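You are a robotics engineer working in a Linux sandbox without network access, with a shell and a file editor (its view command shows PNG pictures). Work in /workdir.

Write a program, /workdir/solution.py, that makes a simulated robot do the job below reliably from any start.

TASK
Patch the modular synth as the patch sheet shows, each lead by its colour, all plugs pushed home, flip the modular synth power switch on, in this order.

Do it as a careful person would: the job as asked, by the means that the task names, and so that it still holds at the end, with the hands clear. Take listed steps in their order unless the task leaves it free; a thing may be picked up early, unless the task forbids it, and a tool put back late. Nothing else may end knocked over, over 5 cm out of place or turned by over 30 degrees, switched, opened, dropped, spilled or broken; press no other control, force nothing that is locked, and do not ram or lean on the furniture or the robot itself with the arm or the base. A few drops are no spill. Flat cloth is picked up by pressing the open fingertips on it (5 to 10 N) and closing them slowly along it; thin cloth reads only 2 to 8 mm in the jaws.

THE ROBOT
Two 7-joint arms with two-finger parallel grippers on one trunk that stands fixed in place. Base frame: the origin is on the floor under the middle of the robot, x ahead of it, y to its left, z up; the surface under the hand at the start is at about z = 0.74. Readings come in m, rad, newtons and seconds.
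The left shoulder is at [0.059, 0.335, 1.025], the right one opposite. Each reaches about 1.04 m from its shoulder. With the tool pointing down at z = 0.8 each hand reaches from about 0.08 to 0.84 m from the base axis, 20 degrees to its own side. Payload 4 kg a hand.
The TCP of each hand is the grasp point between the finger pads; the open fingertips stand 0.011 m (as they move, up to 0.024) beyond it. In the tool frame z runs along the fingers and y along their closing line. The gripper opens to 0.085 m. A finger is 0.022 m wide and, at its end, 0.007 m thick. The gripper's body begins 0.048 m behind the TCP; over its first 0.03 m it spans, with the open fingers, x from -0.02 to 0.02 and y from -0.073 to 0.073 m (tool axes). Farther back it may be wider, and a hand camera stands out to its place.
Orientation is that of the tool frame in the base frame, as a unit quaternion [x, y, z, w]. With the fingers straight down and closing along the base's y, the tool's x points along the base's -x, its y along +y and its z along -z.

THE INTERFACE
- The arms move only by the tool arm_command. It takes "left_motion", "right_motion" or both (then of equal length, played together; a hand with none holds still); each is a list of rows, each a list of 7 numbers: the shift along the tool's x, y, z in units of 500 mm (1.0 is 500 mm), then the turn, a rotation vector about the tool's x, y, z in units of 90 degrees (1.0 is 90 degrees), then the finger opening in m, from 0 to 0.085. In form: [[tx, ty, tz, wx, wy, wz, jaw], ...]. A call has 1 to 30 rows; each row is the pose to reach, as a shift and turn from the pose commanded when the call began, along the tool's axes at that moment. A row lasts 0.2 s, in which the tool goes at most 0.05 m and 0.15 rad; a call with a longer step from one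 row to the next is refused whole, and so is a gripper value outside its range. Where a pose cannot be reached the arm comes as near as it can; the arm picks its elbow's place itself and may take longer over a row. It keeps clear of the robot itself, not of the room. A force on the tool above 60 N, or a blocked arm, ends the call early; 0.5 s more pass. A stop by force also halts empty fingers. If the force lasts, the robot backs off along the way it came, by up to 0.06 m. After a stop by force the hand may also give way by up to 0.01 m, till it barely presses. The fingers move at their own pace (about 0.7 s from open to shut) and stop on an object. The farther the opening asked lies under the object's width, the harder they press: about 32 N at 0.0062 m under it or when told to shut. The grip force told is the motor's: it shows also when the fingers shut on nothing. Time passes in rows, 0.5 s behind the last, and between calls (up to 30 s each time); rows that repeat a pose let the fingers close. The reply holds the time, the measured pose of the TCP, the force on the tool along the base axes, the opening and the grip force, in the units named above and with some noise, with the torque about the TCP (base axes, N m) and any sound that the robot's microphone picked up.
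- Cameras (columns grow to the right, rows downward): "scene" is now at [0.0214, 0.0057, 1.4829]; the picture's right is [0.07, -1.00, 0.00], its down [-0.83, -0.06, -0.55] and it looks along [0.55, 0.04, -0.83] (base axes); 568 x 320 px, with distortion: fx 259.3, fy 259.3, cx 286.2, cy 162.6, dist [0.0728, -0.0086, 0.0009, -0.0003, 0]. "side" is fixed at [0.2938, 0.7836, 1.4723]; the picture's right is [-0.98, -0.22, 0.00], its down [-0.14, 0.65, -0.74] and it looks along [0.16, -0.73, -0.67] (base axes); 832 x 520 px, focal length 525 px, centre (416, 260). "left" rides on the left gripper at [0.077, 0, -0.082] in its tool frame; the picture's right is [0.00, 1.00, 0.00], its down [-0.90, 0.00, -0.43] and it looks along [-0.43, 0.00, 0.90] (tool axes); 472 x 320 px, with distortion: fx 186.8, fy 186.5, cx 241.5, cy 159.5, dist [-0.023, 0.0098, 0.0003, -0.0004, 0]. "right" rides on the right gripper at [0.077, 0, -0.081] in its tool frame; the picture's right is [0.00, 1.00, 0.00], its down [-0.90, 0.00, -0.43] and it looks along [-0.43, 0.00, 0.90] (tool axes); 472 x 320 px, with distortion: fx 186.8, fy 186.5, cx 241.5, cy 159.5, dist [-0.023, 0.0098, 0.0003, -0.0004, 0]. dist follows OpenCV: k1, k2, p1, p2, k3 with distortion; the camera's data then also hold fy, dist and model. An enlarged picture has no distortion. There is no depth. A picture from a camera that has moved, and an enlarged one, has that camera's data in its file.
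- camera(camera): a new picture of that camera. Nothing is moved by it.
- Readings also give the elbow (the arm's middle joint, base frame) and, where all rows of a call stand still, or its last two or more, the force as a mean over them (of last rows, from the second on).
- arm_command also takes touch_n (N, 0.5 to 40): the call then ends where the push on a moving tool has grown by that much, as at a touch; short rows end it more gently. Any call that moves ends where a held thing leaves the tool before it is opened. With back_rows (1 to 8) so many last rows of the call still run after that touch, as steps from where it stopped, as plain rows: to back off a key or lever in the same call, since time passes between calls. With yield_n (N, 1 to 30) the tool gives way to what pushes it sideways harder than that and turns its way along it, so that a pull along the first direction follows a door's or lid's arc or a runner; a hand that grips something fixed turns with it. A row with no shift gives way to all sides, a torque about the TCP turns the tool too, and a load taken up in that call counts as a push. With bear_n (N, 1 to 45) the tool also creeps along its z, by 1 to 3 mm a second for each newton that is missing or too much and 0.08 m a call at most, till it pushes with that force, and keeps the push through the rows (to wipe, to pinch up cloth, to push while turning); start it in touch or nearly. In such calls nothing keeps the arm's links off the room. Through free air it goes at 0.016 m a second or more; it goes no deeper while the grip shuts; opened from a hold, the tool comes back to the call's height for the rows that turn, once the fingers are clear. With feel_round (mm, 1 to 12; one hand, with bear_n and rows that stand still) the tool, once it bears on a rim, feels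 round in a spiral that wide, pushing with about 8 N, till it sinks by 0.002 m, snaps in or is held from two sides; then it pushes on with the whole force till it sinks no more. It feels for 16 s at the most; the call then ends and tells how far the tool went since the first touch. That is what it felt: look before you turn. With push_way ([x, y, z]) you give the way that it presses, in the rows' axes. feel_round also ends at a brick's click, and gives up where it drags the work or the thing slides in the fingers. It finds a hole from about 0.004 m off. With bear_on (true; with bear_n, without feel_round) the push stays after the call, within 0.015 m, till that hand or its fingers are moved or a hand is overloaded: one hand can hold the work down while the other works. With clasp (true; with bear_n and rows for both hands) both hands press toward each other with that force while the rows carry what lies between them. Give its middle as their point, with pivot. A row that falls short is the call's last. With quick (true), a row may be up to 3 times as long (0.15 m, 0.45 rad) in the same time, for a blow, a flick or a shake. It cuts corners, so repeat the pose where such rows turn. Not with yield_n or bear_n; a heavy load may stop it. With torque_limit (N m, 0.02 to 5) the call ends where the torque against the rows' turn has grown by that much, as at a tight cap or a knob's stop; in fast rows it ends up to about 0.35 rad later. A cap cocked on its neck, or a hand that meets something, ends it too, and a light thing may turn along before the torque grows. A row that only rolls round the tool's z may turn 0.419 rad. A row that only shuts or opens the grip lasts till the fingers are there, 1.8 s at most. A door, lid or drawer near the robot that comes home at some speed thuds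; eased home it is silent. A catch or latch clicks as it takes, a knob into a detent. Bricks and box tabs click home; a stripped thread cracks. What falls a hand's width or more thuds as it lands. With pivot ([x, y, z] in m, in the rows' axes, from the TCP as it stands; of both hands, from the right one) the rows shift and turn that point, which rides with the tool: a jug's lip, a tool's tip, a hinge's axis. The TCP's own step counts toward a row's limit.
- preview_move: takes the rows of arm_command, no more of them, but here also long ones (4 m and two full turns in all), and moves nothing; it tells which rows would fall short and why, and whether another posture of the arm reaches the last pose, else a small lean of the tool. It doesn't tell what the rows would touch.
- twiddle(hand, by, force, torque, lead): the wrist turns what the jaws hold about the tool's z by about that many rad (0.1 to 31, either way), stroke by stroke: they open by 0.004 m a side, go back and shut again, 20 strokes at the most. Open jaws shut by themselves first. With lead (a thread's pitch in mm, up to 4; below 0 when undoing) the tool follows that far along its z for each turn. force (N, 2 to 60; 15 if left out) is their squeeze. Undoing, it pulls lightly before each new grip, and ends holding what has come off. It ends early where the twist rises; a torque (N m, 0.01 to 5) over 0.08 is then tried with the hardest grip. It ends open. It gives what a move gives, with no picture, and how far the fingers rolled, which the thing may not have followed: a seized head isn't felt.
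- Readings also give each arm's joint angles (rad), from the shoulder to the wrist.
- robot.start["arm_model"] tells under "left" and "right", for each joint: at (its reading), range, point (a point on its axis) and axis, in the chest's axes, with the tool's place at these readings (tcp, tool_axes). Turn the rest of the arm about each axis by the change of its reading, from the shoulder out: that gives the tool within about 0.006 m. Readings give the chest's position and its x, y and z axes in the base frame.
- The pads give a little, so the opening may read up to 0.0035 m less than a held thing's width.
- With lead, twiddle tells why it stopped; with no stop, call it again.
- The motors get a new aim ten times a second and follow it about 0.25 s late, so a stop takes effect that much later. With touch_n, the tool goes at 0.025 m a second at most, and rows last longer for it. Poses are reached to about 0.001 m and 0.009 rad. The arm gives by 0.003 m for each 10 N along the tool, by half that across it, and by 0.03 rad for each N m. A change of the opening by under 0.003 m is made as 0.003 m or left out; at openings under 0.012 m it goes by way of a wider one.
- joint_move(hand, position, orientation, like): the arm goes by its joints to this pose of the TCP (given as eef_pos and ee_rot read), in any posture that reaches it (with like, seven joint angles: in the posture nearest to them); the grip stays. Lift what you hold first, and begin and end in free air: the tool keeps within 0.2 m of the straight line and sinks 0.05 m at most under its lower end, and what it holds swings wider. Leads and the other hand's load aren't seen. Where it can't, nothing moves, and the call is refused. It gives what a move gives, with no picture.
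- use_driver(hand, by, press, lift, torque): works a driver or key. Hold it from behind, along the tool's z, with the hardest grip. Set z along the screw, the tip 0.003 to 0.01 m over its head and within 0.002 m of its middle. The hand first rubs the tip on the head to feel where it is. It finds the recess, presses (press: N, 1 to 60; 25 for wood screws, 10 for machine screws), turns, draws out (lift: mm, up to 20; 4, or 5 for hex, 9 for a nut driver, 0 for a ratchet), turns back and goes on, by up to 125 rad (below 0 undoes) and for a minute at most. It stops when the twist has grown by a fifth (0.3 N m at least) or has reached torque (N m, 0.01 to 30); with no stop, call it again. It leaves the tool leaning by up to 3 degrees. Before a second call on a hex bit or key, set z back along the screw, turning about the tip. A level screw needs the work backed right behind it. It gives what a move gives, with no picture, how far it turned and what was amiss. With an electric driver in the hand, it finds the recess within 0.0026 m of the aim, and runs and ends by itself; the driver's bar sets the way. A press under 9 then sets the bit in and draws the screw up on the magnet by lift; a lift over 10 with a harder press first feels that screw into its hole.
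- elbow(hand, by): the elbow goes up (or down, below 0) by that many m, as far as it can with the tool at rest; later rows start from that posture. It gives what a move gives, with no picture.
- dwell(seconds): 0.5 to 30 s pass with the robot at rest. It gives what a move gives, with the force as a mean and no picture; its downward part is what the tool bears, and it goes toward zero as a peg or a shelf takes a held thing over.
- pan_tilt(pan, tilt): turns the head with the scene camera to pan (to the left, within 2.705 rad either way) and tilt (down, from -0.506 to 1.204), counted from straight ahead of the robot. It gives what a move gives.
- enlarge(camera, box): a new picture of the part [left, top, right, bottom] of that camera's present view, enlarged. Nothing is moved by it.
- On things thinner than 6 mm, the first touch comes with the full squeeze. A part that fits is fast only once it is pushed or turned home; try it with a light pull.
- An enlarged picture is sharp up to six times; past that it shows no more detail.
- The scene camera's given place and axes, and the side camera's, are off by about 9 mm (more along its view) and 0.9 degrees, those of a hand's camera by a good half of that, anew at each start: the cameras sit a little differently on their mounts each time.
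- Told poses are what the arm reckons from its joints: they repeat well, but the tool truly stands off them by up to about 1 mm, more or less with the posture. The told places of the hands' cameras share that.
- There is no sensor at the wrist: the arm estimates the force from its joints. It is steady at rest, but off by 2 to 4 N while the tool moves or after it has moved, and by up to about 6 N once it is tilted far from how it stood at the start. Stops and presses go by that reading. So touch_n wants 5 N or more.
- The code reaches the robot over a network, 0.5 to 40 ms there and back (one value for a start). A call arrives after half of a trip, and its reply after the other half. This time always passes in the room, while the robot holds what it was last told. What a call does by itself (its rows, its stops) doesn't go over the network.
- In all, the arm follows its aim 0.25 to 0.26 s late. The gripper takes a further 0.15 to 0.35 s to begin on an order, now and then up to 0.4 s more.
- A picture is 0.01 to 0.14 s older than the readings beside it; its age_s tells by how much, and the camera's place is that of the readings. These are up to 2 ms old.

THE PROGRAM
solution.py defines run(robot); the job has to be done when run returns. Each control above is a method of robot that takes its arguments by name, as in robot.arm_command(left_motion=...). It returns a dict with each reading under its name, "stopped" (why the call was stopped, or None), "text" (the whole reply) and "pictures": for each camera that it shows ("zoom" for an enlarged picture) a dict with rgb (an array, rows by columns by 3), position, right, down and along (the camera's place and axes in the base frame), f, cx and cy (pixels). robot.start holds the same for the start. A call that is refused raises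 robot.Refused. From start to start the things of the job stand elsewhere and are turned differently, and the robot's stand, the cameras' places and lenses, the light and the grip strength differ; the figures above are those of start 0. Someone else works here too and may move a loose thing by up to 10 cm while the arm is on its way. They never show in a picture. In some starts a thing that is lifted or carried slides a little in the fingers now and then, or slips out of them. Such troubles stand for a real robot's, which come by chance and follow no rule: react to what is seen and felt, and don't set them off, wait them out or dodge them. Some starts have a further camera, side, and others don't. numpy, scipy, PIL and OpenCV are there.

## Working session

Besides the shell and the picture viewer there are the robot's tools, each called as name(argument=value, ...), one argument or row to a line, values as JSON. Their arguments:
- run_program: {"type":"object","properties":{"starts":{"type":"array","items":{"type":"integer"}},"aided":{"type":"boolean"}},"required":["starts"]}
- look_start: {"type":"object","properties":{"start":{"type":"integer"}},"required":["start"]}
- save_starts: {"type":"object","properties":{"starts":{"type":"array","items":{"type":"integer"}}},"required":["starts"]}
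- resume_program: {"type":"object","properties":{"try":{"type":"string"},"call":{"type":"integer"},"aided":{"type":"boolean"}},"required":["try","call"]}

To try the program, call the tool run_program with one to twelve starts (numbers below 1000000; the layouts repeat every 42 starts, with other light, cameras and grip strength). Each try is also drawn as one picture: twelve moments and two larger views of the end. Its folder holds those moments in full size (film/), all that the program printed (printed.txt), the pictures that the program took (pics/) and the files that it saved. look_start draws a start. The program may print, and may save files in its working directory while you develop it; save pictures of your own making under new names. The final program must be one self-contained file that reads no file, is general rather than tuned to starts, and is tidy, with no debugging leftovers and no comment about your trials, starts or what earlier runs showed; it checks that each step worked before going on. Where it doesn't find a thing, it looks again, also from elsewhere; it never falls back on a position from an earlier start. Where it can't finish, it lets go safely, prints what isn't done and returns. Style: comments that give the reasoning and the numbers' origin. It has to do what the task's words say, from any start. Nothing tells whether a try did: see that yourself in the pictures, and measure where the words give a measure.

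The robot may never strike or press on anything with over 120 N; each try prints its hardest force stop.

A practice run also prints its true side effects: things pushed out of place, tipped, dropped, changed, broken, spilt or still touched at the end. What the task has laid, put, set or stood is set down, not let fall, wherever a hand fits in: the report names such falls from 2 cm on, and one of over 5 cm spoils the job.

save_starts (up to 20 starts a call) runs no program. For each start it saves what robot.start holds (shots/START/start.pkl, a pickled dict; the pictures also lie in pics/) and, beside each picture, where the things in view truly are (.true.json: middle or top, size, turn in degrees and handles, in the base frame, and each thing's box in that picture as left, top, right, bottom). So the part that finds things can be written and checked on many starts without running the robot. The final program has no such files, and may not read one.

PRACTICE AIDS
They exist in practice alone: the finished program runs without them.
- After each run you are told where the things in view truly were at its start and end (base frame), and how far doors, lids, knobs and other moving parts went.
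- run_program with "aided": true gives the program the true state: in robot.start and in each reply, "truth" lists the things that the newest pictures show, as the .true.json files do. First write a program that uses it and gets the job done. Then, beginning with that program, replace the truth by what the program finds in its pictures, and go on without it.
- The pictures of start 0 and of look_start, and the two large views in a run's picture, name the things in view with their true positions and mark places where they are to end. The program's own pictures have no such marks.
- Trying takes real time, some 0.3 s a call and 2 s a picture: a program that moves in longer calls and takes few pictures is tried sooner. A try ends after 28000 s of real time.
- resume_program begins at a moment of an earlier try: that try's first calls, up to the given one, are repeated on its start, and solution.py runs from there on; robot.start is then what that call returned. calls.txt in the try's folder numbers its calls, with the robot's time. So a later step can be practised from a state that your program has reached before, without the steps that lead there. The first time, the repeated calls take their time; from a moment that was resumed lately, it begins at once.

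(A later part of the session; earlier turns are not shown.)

```bash
cd /workdir && cat src/55_sheet.py src/60_plug.py src/70_eyes.py src/72_survey.py
```

```text
# ---------------------------------------------------------------- the patch sheet

def sheet_axes(yaw, lean=SHEET_LEAN):
    """Along the sheet, up its face and out of its face."""
    along, up = level(yaw - np.pi / 2), np.cos(lean) * UP + np.sin(lean) * level(yaw)
    return np.array([along, up, np.cross(along, up)])


def on_sheet(across, up):
    """Sheet coordinates of shares of its width and height."""
    return np.stack(np.broadcast_arrays((np.asarray(across) - 0.5) * SHEET[0], np.asarray(up) * SHEET[1], 0.0), -1)


def sheet_rims(count):
    shares = np.linspace(0.06, 0.94, count)
    rims = [on_sheet(0, shares), on_sheet(1, shares), on_sheet(shares, 0), on_sheet(shares, 1)]
    return np.concatenate(rims), np.repeat([(-1, 0, 0), (1, 0, 0), (0, -1, 0), (0, 1, 0)], count, 0)


def find_sheet(view, room):
    """Rough place of the sheet: a pale oblong of its size that stands on the table and faces the robot."""
    pale = np.log(cv2.dilate(view.rgb.min(2), np.ones((2, 2), np.uint8)) + np.float32(12))
    pale = cv2.GaussianBlur(pale, (0, 0), 1.0)
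    local, outwards = sheet_rims(7)
    u, v = np.meshgrid(np.arange(-0.45, 0.55, 0.012), np.arange(0.1, 0.55, 0.012))
    feet = room.panel.place(np.c_[u.ravel(), v.ravel(), np.full(u.size, -PANEL_HEIGHT)])
    best, found = -np.inf, None
    for yaw in room.panel.yaw + np.radians(np.arange(-32, 33, 4)):
        axes = sheet_axes(yaw)
        inside, outside = (view.sample(feet[:, None] + (local + d * outwards) @ axes, pale) for d in (-0.01, 0.014))
        score = (np.clip(inside - outside, -0.3, 0.5) + 0.3 * inside).mean(1)
        if score.max() > best:
            best, found = score.max(), (feet[score.argmax()], axes)
    return found


def fit_sheet(view, sheet):
    """Fit the sheet's place, yaw and lean to its rims."""
    local, outwards = sheet_rims(20)
    pale = view.rgb.min(2).astype(np.float32)
    first = x = np.r_[sheet[0], np.arctan2(sheet[1][0, 0], -sheet[1][0, 1]), SHEET_LEAN]

    def misses(x):
        rims = ((view.project(x[:3] + local @ sheet_axes(*x[3:])) - pixels) * normals).sum(1)
        return np.r_[softened(rims[slope > 2], max(1.0, reach * 200)), (x - first) / [0.05, 0.05, 0.01, 0.2, 0.05]]

    for reach in (0.02, 0.008, 0.003):
        axes = sheet_axes(*x[3:])
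        points = x[:3] + local @ axes
        pixels, normals = image_normals(view, points, np.cross(outwards @ axes, axes[2]), outwards @ axes)
        pixels, slope = falling_edges(pale, pixels, normals, max(2.0, reach * view.f[0] / view.depth(x[:3])))
        x = least_squares(misses, x, x_scale=0.001, max_nfev=25).x
    return x[:3], sheet_axes(*x[3:])


def read_sheet(view, sheet):
    """{colour: its two jacks}, from the coloured discs (7 mm in radius) on the drawing's jacks.
    None unless each jack is plainly blank or coloured, and each colour turns up twice."""
    ring = np.array([0.0035 * level(a) for a in np.arange(8) * np.pi / 4] + [np.zeros(3)])
    jacks = [(c, r) for c in range(6) for r in range(3)]
    points = sheet[0] + np.array([on_sheet(SHEET_COLUMNS[c], SHEET_ROWS[r]) + ring for c, r in jacks]) @ sheet[1]
    if not view.shows(points).all():
        return None
    patch = {}
    for jack, tints in zip(jacks, view.tints(view.sample(points))):
        tint = np.median(tints, 0)
        if norm(tint) > 0.2:
            # Print is paler than the leads' plastic, so the hue alone decides.
            colour = max(COLOURS, key=lambda name: unit(COLOURS[name]) @ unit(tint))
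            if np.median(norm(tints - tint)) > 0.12 or unit(COLOURS[colour]) @ unit(tint) < 0.95:
                return None
            patch.setdefault(colour, []).append(jack)
    return patch if patch and all(len(pair) == 2 for pair in patch.values()) else None


# ---------------------------------------------------------------- plugs

class Plug(namedtuple("Plug", "foot axis")):
    """A plug's foot and the way its pin points."""

    def at(self, along):
        return self.foot + along * self.axis

    def to_room(self, pose):
        return Plug(pose.p + pose.R @ self.foot, pose.R @ self.axis)

    def to_tool(self, pose):
        return Plug((self.foot - pose.p) @ pose.R, self.axis @ pose.R)

    def surroundings(self, margin):
        return lattice(self.at(-BODY / 2), (margin,) * 3, margin)


# Spots round a plug as (along, aside, weight), in mm: its colour fills the body and runs on into the cable,
# but lies neither beside the body nor round the pin.
PLUG_SPOTS = np.array([(t, s, 1 / 12) for t in (-3, -11, -19, -27) for s in (-3.3, 0, 3.3)]
                      + [(t, s, -1 / 8) for t in (-3, -11, -19, -27) for s in (-9, 9)]
                      + [(t, s, -0.1) for t in (5, 11) for s in (-3.5, 0, 3.5)]
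                      + [(-34, 0, 0.1), (-40, 0, 0.1), (-41, -6.5, -0.1), (-41, 6.5, -0.1)])


def plug_scores(view, colour, middles, axes):
    """How well plugs with these middles (n) and axes (m) match the picture: (n, m), near 1 for a clear plug."""
    feet = middles[:, None] + axes * BODY / 2
    aside = unit(np.cross(axes, feet - view.p))
    # Over a plug's length the lens is as good as linear.
    pixels = view.project(feet)
    along, aside = ((view.project(feet + 0.01 * way) - pixels) / 10 for way in (-axes, aside))
    spots = pixels[:, :, None] - PLUG_SPOTS[:, :1] * along[:, :, None] + PLUG_SPOTS[:, 1:2] * aside[:, :, None]
    return (lookup(view.mask(colour), spots.reshape(-1, len(PLUG_SPOTS), 2)) @ PLUG_SPOTS[:, 2]).reshape(feet.shape[:2])


def seek_plugs(views, colour, middles, axes, count=1, like=None):
    """The best few (score, plug) among these middles and axes; scores are means over the views that show the place.
    Where the pictures leave it open, the plug that is most like the given one wins."""
    shown = np.array([view.shows(middles) for view in views])
    hits = np.array([view.sample(middles[:, None], view.mask(colour))[:, 0] for view in views])
    weight = 1 / np.maximum(shown.sum(0), 1)
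    keep = np.argsort(-hits.sum(0) * weight, kind="stable")[:6000]
    keep = keep[(hits.sum(0) * weight)[keep] > 0.3]
    if not len(keep):
        return []
    middles = middles[keep]
    scores = sum(plug_scores(view, colour, middles, axes) * seen[keep, None] for view, seen in zip(views, shown))
    scores *= weight[keep, None]
    if like:
        scores -= 6 * norm(middles - like.at(-BODY / 2))[:, None] + 0.2 * norm(axes - like.axis)
    best, found = scores.max(1), []
    while len(found) < count and best.max() > 0:
        i = best.argmax()
        axis = axes[scores[i].argmax()]
        found.append((best[i], Plug(middles[i] + axis * BODY / 2, axis)))
        best = np.where(norm(middles - middles[i]) < 0.025, 0, best)
    return found


def plug_rims(view, plug):
    """Points on the plug's outline as this camera sees it, and the way out of the outline there."""
    sight = unit(plug.foot - view.p)
    aside = unit(np.cross(plug.axis, sight))
    over = np.cross(plug.axis, aside) * (-1 if plug.axis @ sight < 0 else 1)
    sides = [(t, PLUG_RADIUS) for t in np.linspace(-0.003, 0.004 - BODY, 12)]
    sides += [(-BODY - share * RELIEF, 0.0038 - share * 0.0013) for share in (0.3, 0.55, 0.8)] + [(-BODY - RELIEF - 0.002, 0.002)]
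    rims = [(plug.at(t) + side * r * aside, side * aside) for t, r in sides for side in (-1, 1)]
    rims += [(plug.foot + side * s * aside + np.sqrt(0.005 ** 2 - s * s) * over, plug.axis)
             for s in (0.0024, 0.0029, 0.0034, 0.0039) for side in (-1, 1)]
    return np.array(rims).transpose(1, 0, 2)


def seen_pin(view, plug):
    """Where the view shows the pin, as the pixel of a point on its middle line and the normal there; None if it is
    not plain. Bare metal may be lighter or darker than its backdrop, so a pair of edges of either sense will do."""
    aside = unit(np.cross(plug.axis, plug.foot - view.p))
    along, offsets = np.linspace(0.002, PIN - 0.003, 19)[:, None], np.arange(-70, 71) * 0.0001
    strip = view.sample(plug.at(along[..., None]) + offsets[:, None] * aside, np.log(view.rgb + np.float32(15)))
    edges = norm(ndimage.gaussian_filter1d(strip, 2.5, axis=1, order=1))
    edges /= edges + 0.02
    trials = np.array(list(itertools.product(np.arange(-8, 9) * 0.0001, np.arange(-40, 41) * 0.0001)))  # at foot, at tip
    lines = trials[:, 0] + (trials[:, 1] - trials[:, 0]) * along / PIN
    sides = [np.take_along_axis(edges, np.round((lines + r) / 0.0001).astype(int) + 70, 1).mean(0) for r in (-PIN_RADIUS, PIN_RADIUS)]
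    score = np.sqrt(sides[0] * sides[1])
    middle = lines[-4]
    rival = score[abs(middle - middle[score.argmax()]) > 0.0012].max()
    if score.max() < 1.12 * rival:
        return None
    point = plug.at(along[-4]) + middle[score.argmax()] * aside
    return along[-4], *(a[0] for a in image_normals(view, point[None], plug.axis, aside))


def fit_plug(views, colour, plug, known=lambda plug: []):
    """Fit the plug to its outline in the views; known gives further misses, in units of their tolerance.
    Gives the plug, the number of outline points that agree in each view, and how unsure its tip is (m)."""
    first = plug
    across = frame(plug.axis, np.array([0.3, 0.5, 0.8]))[:, :2]
    # Blur and shade make a plug look up to 0.5 mm slimmer or stouter. So that this is not taken for distance,
    # each view has two unknowns for it: one for the foot's end and one for the cable's.
    rear = np.clip((plug.foot - plug_rims(views[0], plug)[0]) @ plug.axis / BODY, 0, 1)
    x = np.zeros(5 + 2 * len(views))
    play = np.where(np.arange(len(x)) < 5, 0.02, 0.0005)

    def unpack(x):
        return Plug(first.foot + x[:3], unit(first.axis + across @ x[3:5] / BODY))

    def rim_misses(x):
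        each = []
        for view, swell, (pixels, normals, scale, keep) in zip(views, x[5:].reshape(-1, 2), seen):
            points, outwards = plug_rims(view, unpack(x))
            points = points + np.interp(rear, (0, 1), swell)[:, None] * outwards
            # In units of what an edge is good for: 0.2 mm and half a pixel.
            each.append((((view.project(points) - pixels) * normals).sum(1) / (0.5 + 0.0002 * scale))[keep])
        return each

    def misses(x):
        # The pin's line rests on 38 edge points, so it is good for a third of what one of them is.
        off = [3 * (view.project(unpack(x).at(along)) - pixel) @ normal / (0.5 + 0.0002 * scale)
               for view, scale, along, pixel, normal in pins]
        return np.r_[softened(np.concatenate(rim_misses(x)), slack), softened(np.array(off), 5.0), known(unpack(x)), x / play]

    for reach, slack in ((0.004, 5.0), (0.0025, 2.5), (0.0015, 1.0)):
        seen, pins = [], []
        for view in views:
            points, outwards = plug_rims(view, unpack(x))
            scale = view.f[0] / view.depth(points).mean()
            pixels, normals = image_normals(view, points, np.cross(outwards, unit(points - view.p)), outwards)
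            pixels, slope = falling_edges(view.mask(colour, np.nan), pixels, normals, max(2.0, reach * scale))
            seen.append((pixels, normals, scale, slope > 0.05))
            pin = reach < 0.003 and seen_pin(view, unpack(x))
            if pin:
                pins.append((view, scale, *pin))
        fit = least_squares(misses, x, x_scale=0.001, max_nfev=12)
        x = fit.x
    PINS[:] = [p[0].camera for p in pins]  #DEV
    to_tip = np.c_[np.eye(3), across * PIN / BODY]
    # Errors along one edge go together, so the points count as about a quarter as many.
    unsure = 2 * np.sqrt(np.linalg.eigvalsh(to_tip @ np.linalg.inv(fit.jac.T @ fit.jac)[:5, :5] @ to_tip.T).max())
    return unpack(x), [int((abs(miss) < 2).sum()) for miss in rim_misses(x)], unsure


def flat_axes(step=10):
    return np.array([level(a) for a in np.radians(np.arange(0, 360, step))])


def lattice(middle, half, step):
    """Points of a regular grid round the middle."""
    spans = [np.arange(-round(h / step), round(h / step) + 1) * step for h in half]
    return middle + np.stack(np.meshgrid(*spans), -1).reshape(-1, 3)


def axes_round(axis, widest):
    """Directions about 12 degrees apart within that many degrees of the axis."""
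    k = np.arange(300) + 0.5
    z, turn = 1 - k / 150, k * np.pi * (3 - 5 ** 0.5)
    ball = np.c_[np.sqrt(1 - z * z) * np.cos(turn), np.sqrt(1 - z * z) * np.sin(turn), z]
    return ball[z > np.cos(np.radians(widest))] @ frame(axis, np.array([0.3, 0.5, 0.8])).T


# ---------------------------------------------------------------- looking

class Eyes:
    """The three cameras that every start has, with what has been learnt of their errors."""

    def __init__(self, job):
        self.job = job
        self.mounts = {name: np.zeros(6) for name in ("scene", "left", "right")}
        self.whites = {name: (200, 200, 200) for name in self.mounts}
        self.lenses = {name: View(job.robot.start["pictures"][name], name, np.zeros(6)) for name in self.mounts}
        self.on_tool = {name: Pose((self.lenses[name].p - hand.pose.p) @ hand.pose.R, hand.pose.R.T @ self.lenses[name].R)
                        for name, hand in job.hands.items()}

    def view(self, picture, camera):
        return View(picture, camera, self.mounts[camera], self.whites[camera])

    def look(self, camera):
        self.lenses[camera] = self.view(self.job.robot.camera(camera=camera)["pictures"][camera], camera)
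        return self.lenses[camera]

    def lens(self, camera, pose=None):
        """The camera's geometry (no new picture) with its hand at the pose, or as it stands."""
        lens = copy.copy(self.lenses[camera])
        if camera in self.on_tool:
            pose, seat = pose or self.job.hands[camera].pose, self.on_tool[camera]
            lens.told = Pose(pose.p + pose.R @ seat.p, pose.R @ seat.R)
        lens.remount(self.mounts[camera])
        return lens

    def zoom(self, camera, points):
        """An enlarged picture that takes in the points, at most six times, as no more detail comes beyond that."""
        lens = self.lens(camera)
        pixels = np.clip(lens.project(points), 0, lens.size)
        half = np.clip((np.ptp(pixels, axis=0) / 2 / lens.size).max(), 1 / 12, 0.5) * lens.size
        middle = np.clip((pixels.max(0) + pixels.min(0)) / 2, half, lens.size - half)
        box = np.round(np.r_[middle - half, middle + half]).astype(int).tolist()
        return self.view(self.job.robot.enlarge(camera=camera, box=box)["pictures"]["zoom"], camera)

    def facing(self, hand, target, axes, distance):
        """The tool's pose, with these axes, from which its camera looks straight at the target."""
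        seat = self.on_tool[hand.name]
        return Pose(target - axes @ (seat.p + distance * seat.R[:, 2]), axes)

    def turn_head(self, target):
        towards = target - self.lenses["scene"].p
        self.job.call("pan_tilt", pan=float(np.arctan2(towards[1], towards[0])),
                      tilt=float(np.arctan2(-towards[2], norm(towards[:2]))))
        return self.look("scene")

    def learn_whites(self, views, panel):
        points = panel.place([[(c * PITCH + u, v, 0) for u in (-0.022, 0.022) for v in np.linspace(-0.07, 0.07, 15)]
                              for c in (-2, 0, 2)])
        for camera in {view.camera for view in views}:
            colours = [view.sample(points)[view.shows(points, 2)] for view in views if view.camera == camera]
            self.whites[camera] = np.median(np.concatenate(colours), 0)


# ---------------------------------------------------------------- the survey

class Survey:
    """Finds the synth and the sheet, calibrates the cameras on the panel and reads the sheet."""

    def __init__(self, job):
        self.job, self.eyes, self.room = job, job.eyes, job.room

    def panel_corners(self):
        return self.room.panel.place(lattice(np.zeros(3), (0.17, 0.1, 0), 0.01))

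    def find_synth(self):
        """Roughly, with the head's camera; if it is not in sight, the head looks round the table."""
        view = self.eyes.look("scene")
        for y in (0, 0.35, -0.35, None):
            panel = find_panel(view)
            if panel:
                self.room.panel = panel
                break
            if y is None:
                raise Trouble("the synth is not to be seen")
            view = self.eyes.turn_head(np.array([0.55, y, TABLE_Z]))
        # Aimed a little behind the panel, the head has the leads and the sheet in view too.
        self.room.sheet = find_sheet(self.eyes.turn_head(panel.place([0.05, 0.06, 0])), self.room)

    def calibrate(self):
        """The cameras sit some 6 mm and half a degree off their told places, and a jack forgives under 2 mm.
        Views of the panel from differently turned hands tell each camera's error from the panel's own place."""
        views = []
        for hand in self.job.hands.values():
            taken = 0
            for u, heading, tilt, distance in ((0.0, -10, -15, 0.26), (-0.08, 45, -5, 0.23), (-0.05, -60, 15, 0.21),
                                               (-0.06, -90, 30, 0.21), (0.0, -35, -10, 0.22), (-0.05, 20, 15, 0.22)):
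                axes = attitude(np.radians(heading) * hand.side, np.radians(tilt))
                try:
                    hand.fly_to([self.eyes.facing(hand, self.room.panel.place([u * hand.side, 0, 0]), axes, distance)])
                except Trouble:
                    continue
                views.append(self.eyes.look(hand.name))
                if len(views) == 1:
                    self.room.panel = find_panel(views[0], self.room.panel) or self.room.panel
                taken += 1
                if taken == 4:
                    break
            self.job.park(hand)
        hands = {name: np.zeros(6) for name in self.job.hands}
        panel, mounts, agreed = fit_panel(views, self.room.panel, hands, (0.018, 0.012, 0.008, 0.004, 0.002))
        # The head's camera may be 30 mm off at the panel: begin from where it sees the stripes itself.
        scene = self.eyes.zoom("scene", self.panel_corners())
        views.append(scene)
        scene.remount(np.zeros(6))
        offset = panel.origin - (find_panel(self.eyes.lenses["scene"], panel) or panel).origin
        head = fit_panel([scene], panel, {"scene": np.r_[offset @ scene.R, 0, 0, 0]}, (0.02, 0.008, 0.004, 0.002), 1e-5)
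        log("calibrated", panel.origin, panel.yaw, agreed, head[2], {k: v * 1e3 for k, v in {**mounts, **head[1]}.items()})
        if min(agreed, head[2]) < 0.6:
            return False
        self.room.panel = panel
        self.eyes.mounts.update(mounts, **head[1])
        self.eyes.learn_whites(views, panel)
        return True

    def follow_synth(self):
        """Look whether the synth still stands where it stood, and find it anew if not."""
        view = self.eyes.zoom("scene", self.panel_corners())
        panel, _, agreed = fit_panel([view], self.room.panel, {}, (0.005, 0.002), 0.002)
        if agreed < 0.4:
            panel = find_panel(self.eyes.look("scene"))
            if not panel:
                return
            panel.origin[2] = self.room.panel.origin[2]
            view = self.eyes.zoom("scene", panel.place(self.room.panel.local(self.panel_corners())))
            panel, _, agreed = fit_panel([view], panel, {}, (0.012, 0.005, 0.002), 0.005)
        log("synth", panel.origin - self.room.panel.origin, agreed)
        if agreed >= 0.4 and norm(panel.place([0.1, 0, 0])[:2] - self.room.panel.place([0.1, 0, 0])[:2]) > 0.002:
            panel.origin = view.on_level(view.project(panel.origin), self.room.panel.origin[2])
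            self.room.panel = panel

    def read_patch(self):
        """With the head's camera, and failing that with a hand's from near by."""
        for hand in (None, None, *self.job.hands.values()):
            self.room.sheet = find_sheet(self.eyes.look("scene"), self.room)
            foot, axes = self.room.sheet
            if hand:
                tool = attitude(np.arctan2(-axes[2, 1], -axes[2, 0]), np.radians(25))
                hand.fly_to([self.eyes.facing(hand, foot + 0.14 * axes[1], tool, d) for d in (0.36, 0.32, 0.4)])
            view = self.eyes.zoom(hand.name if hand else "scene", foot + on_sheet([-0.08, 1.08], [[-0.08], [1.08]]).reshape(-1, 3) @ axes)
            sheet = fit_sheet(view, self.room.sheet)
            patch = read_sheet(view, sheet)
            if hand:
                self.job.park(hand)
            if patch:
                self.room.sheet = sheet
                return patch
        raise Trouble("the patch sheet could not be read")
```

```bash
cd /workdir && cat src/75_grips.py src/78_sight.py src/90_job.py
```

```text
# ---------------------------------------------------------------- grips

PAD = 0.011                     # half a finger's width
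GRIP_ANGLE = np.radians(40)     # between tool and plug: with less the palm meets the cable, with more the camera the panel
JAW_NARROW = 0.022              # leaves 5 mm each side of a plug, and room for its neighbours


def grip_of(angle, depth, flipped=False, bare=0.008):
    """A plug in tool axes, at that angle to the fingers, its pin on the camera's side unless flipped. The pads
    reach past its axis by depth and leave so much of the body bare, to stay off the panel when it is home."""
    side, tip = -1 if flipped else 1, fingertip(2 * PLUG_RADIUS)
    sin, cos = np.sin(angle), np.cos(angle)
    axis, ahead = np.array([side * sin, 0, cos]), np.array([-side * cos, 0, sin])
    return Plug((tip * cos + PAD * sin + bare) * axis + (tip * sin + PAD * cos - depth) * ahead, axis)


# For a plug that hangs or stands free: deeper would hide its outline from the other hand's camera.
FREE_GRIP = grip_of(GRIP_ANGLE, 0.009)
# The pads' lowest corners close round the cable's sleeve just behind the body and push on its shoulder.
SHOULDER_GRIP = grip_of(GRIP_ANGLE, 2 * PAD * np.cos(GRIP_ANGLE), bare=BODY + 0.001)


def bare_of(grip):
    """How much of the held plug's body stands out beyond the pads."""
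    return (grip.foot - [PAD * np.sign(grip.axis[0]), 0, fingertip(2 * PLUG_RADIUS)]) @ grip.axis


def pose_for(plug, grip, ahead):
    """The tool's pose in which the grip is that plug, with the fingers coming at it along ahead."""
    axes = frame(plug.axis, ahead) @ frame(grip.axis, UP).T
    return Pose(plug.foot - axes @ grip.foot, axes)


def hand_room(room, poses, gap, skip=None):
    """Least room round the hand alone at each of the poses."""
    return room.clearance(*hand_outline(np.array([p.p for p in poses]), np.array([p.R for p in poses]), gap), skip=skip)


def in_turns(hands, courses):
    """Shares two hands' courses out in turns, so that they keep apart and the lead between them stays slack.
    Gives [(hand, postures)] with the fewest turns, or None."""
    (middles_a, radii_a), (middles_b, radii_b) = (arm_outline(h.chain, q, h.gap) for h, q in zip(hands, courses))
    room = np.array([apart(middles_b, radii_b, middles, radii_a) for middles in middles_a])
    ends = []
    for hand, q in zip(hands, courses):
        p, rot = hand.chain.forward(q)[:2]
        ends.append(p + rot @ hand.held.at(-BODY))
    span = ends[0][:, None] - ends[1]
    # A level span needs 70 mm of the cable for its two bends, a hanging one has only one bend.
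    slack = np.maximum(CABLE - 0.07 + 0.15 * abs(span[..., 2]), norm(span[0, 0]) + 0.002) - norm(span)
    fine = (room > min(0.012, room[0, 0] - 0.002)) & (slack > 0)
    ways, queue = {(0, 0): []}, [(0, 0)]
    for here in queue:
        for k in (0, 1):
            there = list(here)
            while there[k] + 1 < fine.shape[k]:
                there[k] += 1
                if not fine[tuple(there)]:
                    break
                if tuple(there) not in ways:
                    ways[tuple(there)] = ways[here] + [(hands[k], courses[k][here[k]:there[k] + 1])]
                    queue.append(tuple(there))
    return ways.get((fine.shape[0] - 1, fine.shape[1] - 1))


# ---------------------------------------------------------------- seeing one lead

class Sight:
    """Finds the plugs of one colour: on the table, in the air and in the fingers."""

    def __init__(self, job, colour):
        self.job, self.eyes, self.room, self.colour = job, job.eyes, job.room, colour
        self.mounts = {}    # the hand cameras' errors in the arms' present postures
        self.crowding = {}

    def lying(self, view, near, half, count=1):
        """Plugs that lie flat at the height of near, as (score, plug)."""
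        found = seek_plugs([view], self.colour, lattice(near, (*half, 0), 0.0025), flat_axes(), count)
        return [(score, fit_plug([view], self.colour, plug, lambda p: [(p.foot[2] - near[2]) / 0.0003, p.axis[2] / 0.02])[0])
                for score, plug in found if score > 0.85]

    def find_loose(self):
        """Go over the table in enlarged pictures of the head's camera; if need be, with the hands out of the way."""
        panel = self.room.panel
        for parked in (False, True):
            found = []
            for u, v in itertools.product((-0.28, 0.05, 0.38), (-0.13, 0.15)):
                near = panel.place([u, v, PLUG_RADIUS - PANEL_HEIGHT])
                found += self.lying(self.eyes.zoom("scene", lattice(near, (0.12, 0.2, 0), 0.04)), near, (0.17, 0.24), 3)
            plugs = []
            for score, plug in sorted(found, key=lambda item: -item[0]):
                if len(plugs) < 2 and all(norm(plug.foot - other.foot) > 0.03 for other in plugs):
                    plugs.append(plug)
            log("loose", [(round(s, 2), p.foot) for s, p in found])
            if len(plugs) == 2 or parked and plugs:
                return plugs
            for hand in self.job.hands.values():
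                self.job.park(hand)
        raise Trouble("the lead is not to be seen")

    def look_again(self, hand, plug):
        """The lying plug, as the hand's own camera sees it from above."""
        found = self.lying(self.eyes.zoom(hand.name, plug.surroundings(0.05)), plug.at(-BODY / 2), (0.025, 0.025))
        log("lying", [(s, p.foot - plug.foot, p.axis) for s, p in found])
        if not found or found[0][1].axis @ plug.axis < 0.95:
            raise Trouble("the plug is not where it was")
        return found[0][1]

    def dangling(self, cameras, near, half, step):
        """The best hanging plug in a box, from those cameras that look at it; None unless two of them agree."""
        box = lattice(near, np.add(half, 0.03), 0.01)
        views = [self.eyes.zoom(camera, box) for camera in cameras if self.eyes.lens(camera).shows(near, 10)]
        found = seek_plugs(views, self.colour, lattice(near, half, step), axes_round(-UP, 40)) if len(views) > 1 else []
        if not found or found[0][0] < 0.55:
            log("in_air none", len(views), found)
            return None
        plug, agree, unsure = fit_plug(views, self.colour, found[0][1])
        log("in_air", found[0][0], plug.foot, plug.axis, agree, PINS, unsure * 1e3)
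        shot(views, plug)  #DEV
        return plug if sorted(agree)[-2] >= 8 else None

    def settled(self, cameras, plug):
        """The dangling plug, once two looks find it in the same place."""
        near, plug = plug.at(-BODY / 2), None
        for _ in range(6):
            before, plug = plug, self.dangling(cameras, near, (0.03,) * 3, 0.003)
            if plug and before and norm(plug.foot - before.foot) < 0.0025:
                return plug
            self.job.call("dwell", seconds=0.6 if plug and not before else 2.0)
        raise Trouble("the dangling plug is not to be seen at rest")

    def in_hand(self, hand, views):
        """Measure the held plug. It lies in the plane between the pads, but may have slid or turned in it."""
        pose, was = hand.pose, hand.held
        for view in views:
            aside = (view.p - pose.p) @ pose.R[:, 1]
            if abs(aside) > 0.015:      # the nearer finger hides part of it; 2 mm are added for the arm's error
                finger = itertools.product((-0.013, 0.013), np.sign(aside) * np.array([PLUG_RADIUS, 0.013]), (-0.04, 0.027))
                view.hide(pose.p + np.array(list(finger)) @ pose.R.T)
        middles = pose.p + lattice(np.array([0, 0, 0.022]), (0.026, 0.002, 0.026), 0.002) @ pose.R.T
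        found = seek_plugs(views, self.colour, middles, flat_axes(6)[:, [0, 2, 1]] @ pose.R.T,
                           like=was.to_room(pose))

        def between_pads(plug):
            # What the views cannot tell (one camera alone sees no depth) stays as it was.
            grip = plug.to_tool(pose)
            return [grip.at(-BODY / 2)[1] / 0.0015, grip.axis[1] / 0.02, *(grip.foot - was.foot) / 0.003, *(grip.axis - was.axis) / 0.1]

        if found:
            plug, agree, unsure = fit_plug(views, self.colour, found[0][1], between_pads)
            grip = plug.to_tool(pose)
            log("in_hand", hand.name, found[0][0], grip.foot * 1e3, np.degrees(np.arctan2(grip.axis[0], grip.axis[2])), grip.axis[1], agree, PINS, unsure * 1e3, hand.gap)
            shot(views, plug)  #DEV
            if max(agree) >= 16:
                hand.held = grip
        return hand.held.to_room(pose)

    def check_grip(self, hand):
        hand.check_hold()
        around = hand.held.to_room(hand.pose).surroundings(0.035)
        self.in_hand(hand, [self.eyes.zoom(camera, around) for camera in (hand.name, "scene")])

    def at_jack(self, hand):
        """The held plug as both hands' cameras show it. Their poses are set right on the panel itself,
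        so that the arms' own errors of about 1 mm drop out."""
        around = hand.held.to_room(hand.pose).surroundings(0.03)
        views = []
        for camera in self.job.hands:
            if self.eyes.lens(camera).shows(around.mean(0), 10):
                if camera not in self.mounts:
                    usual = self.eyes.mounts[camera]
                    _, fitted, agreed = fit_panel([self.eyes.look(camera)], self.room.panel, {camera: usual}, (0.004, 0.002), 1e-6, 0.002)
                    log("registered", camera, (fitted[camera] - usual) * 1e3, agreed)
                    self.mounts[camera] = fitted[camera] if agreed > 0.3 else usual
                views.append(self.eyes.zoom(camera, around))
                views[-1].remount(self.mounts[camera])
        return self.in_hand(hand, views)


# ---------------------------------------------------------------- the job

def patching_order(patch):
    """Leads whose jacks lie behind those of others come first, as the hands come from the front."""
    left, order = dict(patch), []

    def shuts_in(colour):
        behind = sum(c == column and r < row for column, row in left[colour] for jacks in left.values() for c, r in jacks)
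        return behind, sum(row for _, row in left[colour])

    while left:
        order.append(min(left, key=shuts_in))
        del left[order[-1]]
    return order


class Job:
    def __init__(self, robot):
        self.robot, self.reading, self.room = robot, robot.start, Room()
        self.hands = {name: Hand(self, name) for name in ("left", "right")}
        left, right = self.hands.values()
        left.other, right.other = right, left
        self.survey = Survey(self)
        self.random = np.random.default_rng(0)
        self.troubles = 0   # with the present lead
        self.snaps = 0      # heard so far

    def call(self, control, **arguments):
        self.reading = getattr(self.robot, control)(**arguments)
        self.snaps += "snap" in self.reading["text"].partition("heard")[2]
        LOG[0] = self.reading["time_s"]  #DEV
        if "heard" in self.reading["text"]: log("HEARD", self.reading["text"].partition("heard")[2].split("\n")[0])  #DEV
        return self.reading

    def ranked(self, options):
        """Options (cost, ...), cheapest first. After troubles the costs are shaken up, so as to try other ways."""
        return sorted(((cost + self.random.uniform(0, max(0, self.troubles - 1)), *rest) for cost, *rest in options),
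                      key=lambda option: option[0])

    def park(self, hand):
        """Beside the synth and out of the head camera's way, turned as it will be to catch a plug."""
        x, y = (0.42, 0.0) if self.room.panel is None else self.room.panel.place([0.04, -0.08, 0])[:2]
        place = np.array([np.clip(x, 0.36, 0.45), 0.6 * y + 0.33 * hand.side, 1.12])
        if norm(hand.pose.p - place) > 0.03:
            hand.fly_to([Pose(place, attitude(-hand.side * np.radians(degrees), np.radians(20))) for degrees in (80, 55, 20)])

    def withdraw(self, hand):
        """Up and back, out from between the leads."""
        rise = self.room.table + 0.27 - hand.pose.p[2]
        if rise > 0.01:
            planned = hand.best_plan([(k, [shifted(hand.pose, share * rise * (UP - back * hand.pose.R[:, 2] * [1, 1, 0]))])
                                      for k, (share, back) in enumerate(itertools.product((1, 0.6), (0.4, 0, 1, -0.4)))], 1, from_here=True)
            if planned:
                hand.trace(planned[1])
            else:
                hand.nudge(0.05 * UP)

    def collect_hands(self):
        """After a trouble: empty hands open and come away."""
        for hand in self.hands.values():
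            if hand.gap < 0.002:
                hand.held = None
        for hand in self.hands.values():
            if hand.held is None:
                hand.grip(max(hand.jaw, JAW_NARROW))
                hand.nudge(-0.04 * hand.aim.R[:, 2])
                self.withdraw(hand)

    def prepare(self):
        for hand in self.hands.values():
            hand.grip(JAW_NARROW)
            self.park(hand)
        self.survey.find_synth()
        if not self.survey.calibrate():
            raise Trouble("the cameras could not be calibrated")
        self.patch = self.survey.read_patch()

    def switch_on(self):
        """Press the rocker's raised far end with the edge of the shut fingertips."""
        hand, panel = self.hands["right"], self.room.panel
        spot, options = panel.place([ROCKER[0], ROCKER[1] + 0.01, 0.03]), []
        for degrees, tilt in itertools.product((90, 70, 110, 50, 30, 0), (20, 30, 10)):
            axes = attitude(panel.yaw + np.radians(degrees), np.radians(tilt))
            pose = Pose(spot - axes @ [PAD - 0.001, 0, fingertip(0)], axes)
            options.append((abs(degrees - 90) / 20 + abs(tilt - 20) / 20, [shifted(pose, 0.15 * UP - 0.03 * axes[:, 2] * [1, 1, 0]), pose]))
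        self.park(hand.other)
        planned = hand.best_plan(options)
        hand.fly(planned[1][0])
        hand.grip(0)
        hand.trace(planned[1])
        around = panel.place(lattice(np.array([ROCKER[0], -0.01, 0]), (0.04, 0.06, 0), 0.02))
        self.eyes.zoom("right", around)
        self.eyes.zoom("scene", around)
        for _ in range(14):
            hand.nudge(-0.002 * UP, step=0.001, rest=2)
            log("rocker", panel.local(hand.pose.p + hand.pose.R @ [PAD - 0.001, 0, fingertip(0)]) * 1e3, hand.force)
            if hand.force[2] > 15 or "heard" in self.reading["text"]:
                break
        hand.slide(planned[2][1][1])
        self.eyes.zoom("right", around)
        self.withdraw(hand)
        self.park(hand)
        self.eyes.zoom("scene", around)

    def work(self):
        if not restore(self):  #DEV
          self.prepare()
        patch = self.patch
        for colour in patching_order(patch)[:N_LEADS]:
            if all(jack in self.room.plugged for jack in patch[colour]):
                continue
            log("=====", colour)
            self.survey.follow_synth()
            Lead(self, colour, patch[colour]).patch()
        self.switch_on()


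def run(robot):
    robot = Counted(robot)  #DEV
    job = Job(robot)
    try:
        job.work()
    except Trouble as trouble:
        print("not done:", trouble)
    job.eyes.look("scene")  #DEV
    job.eyes.zoom("scene", job.room.panel.place(lattice(np.zeros(3), (0.25, 0.15, 0.1), 0.05)))  #DEV
```

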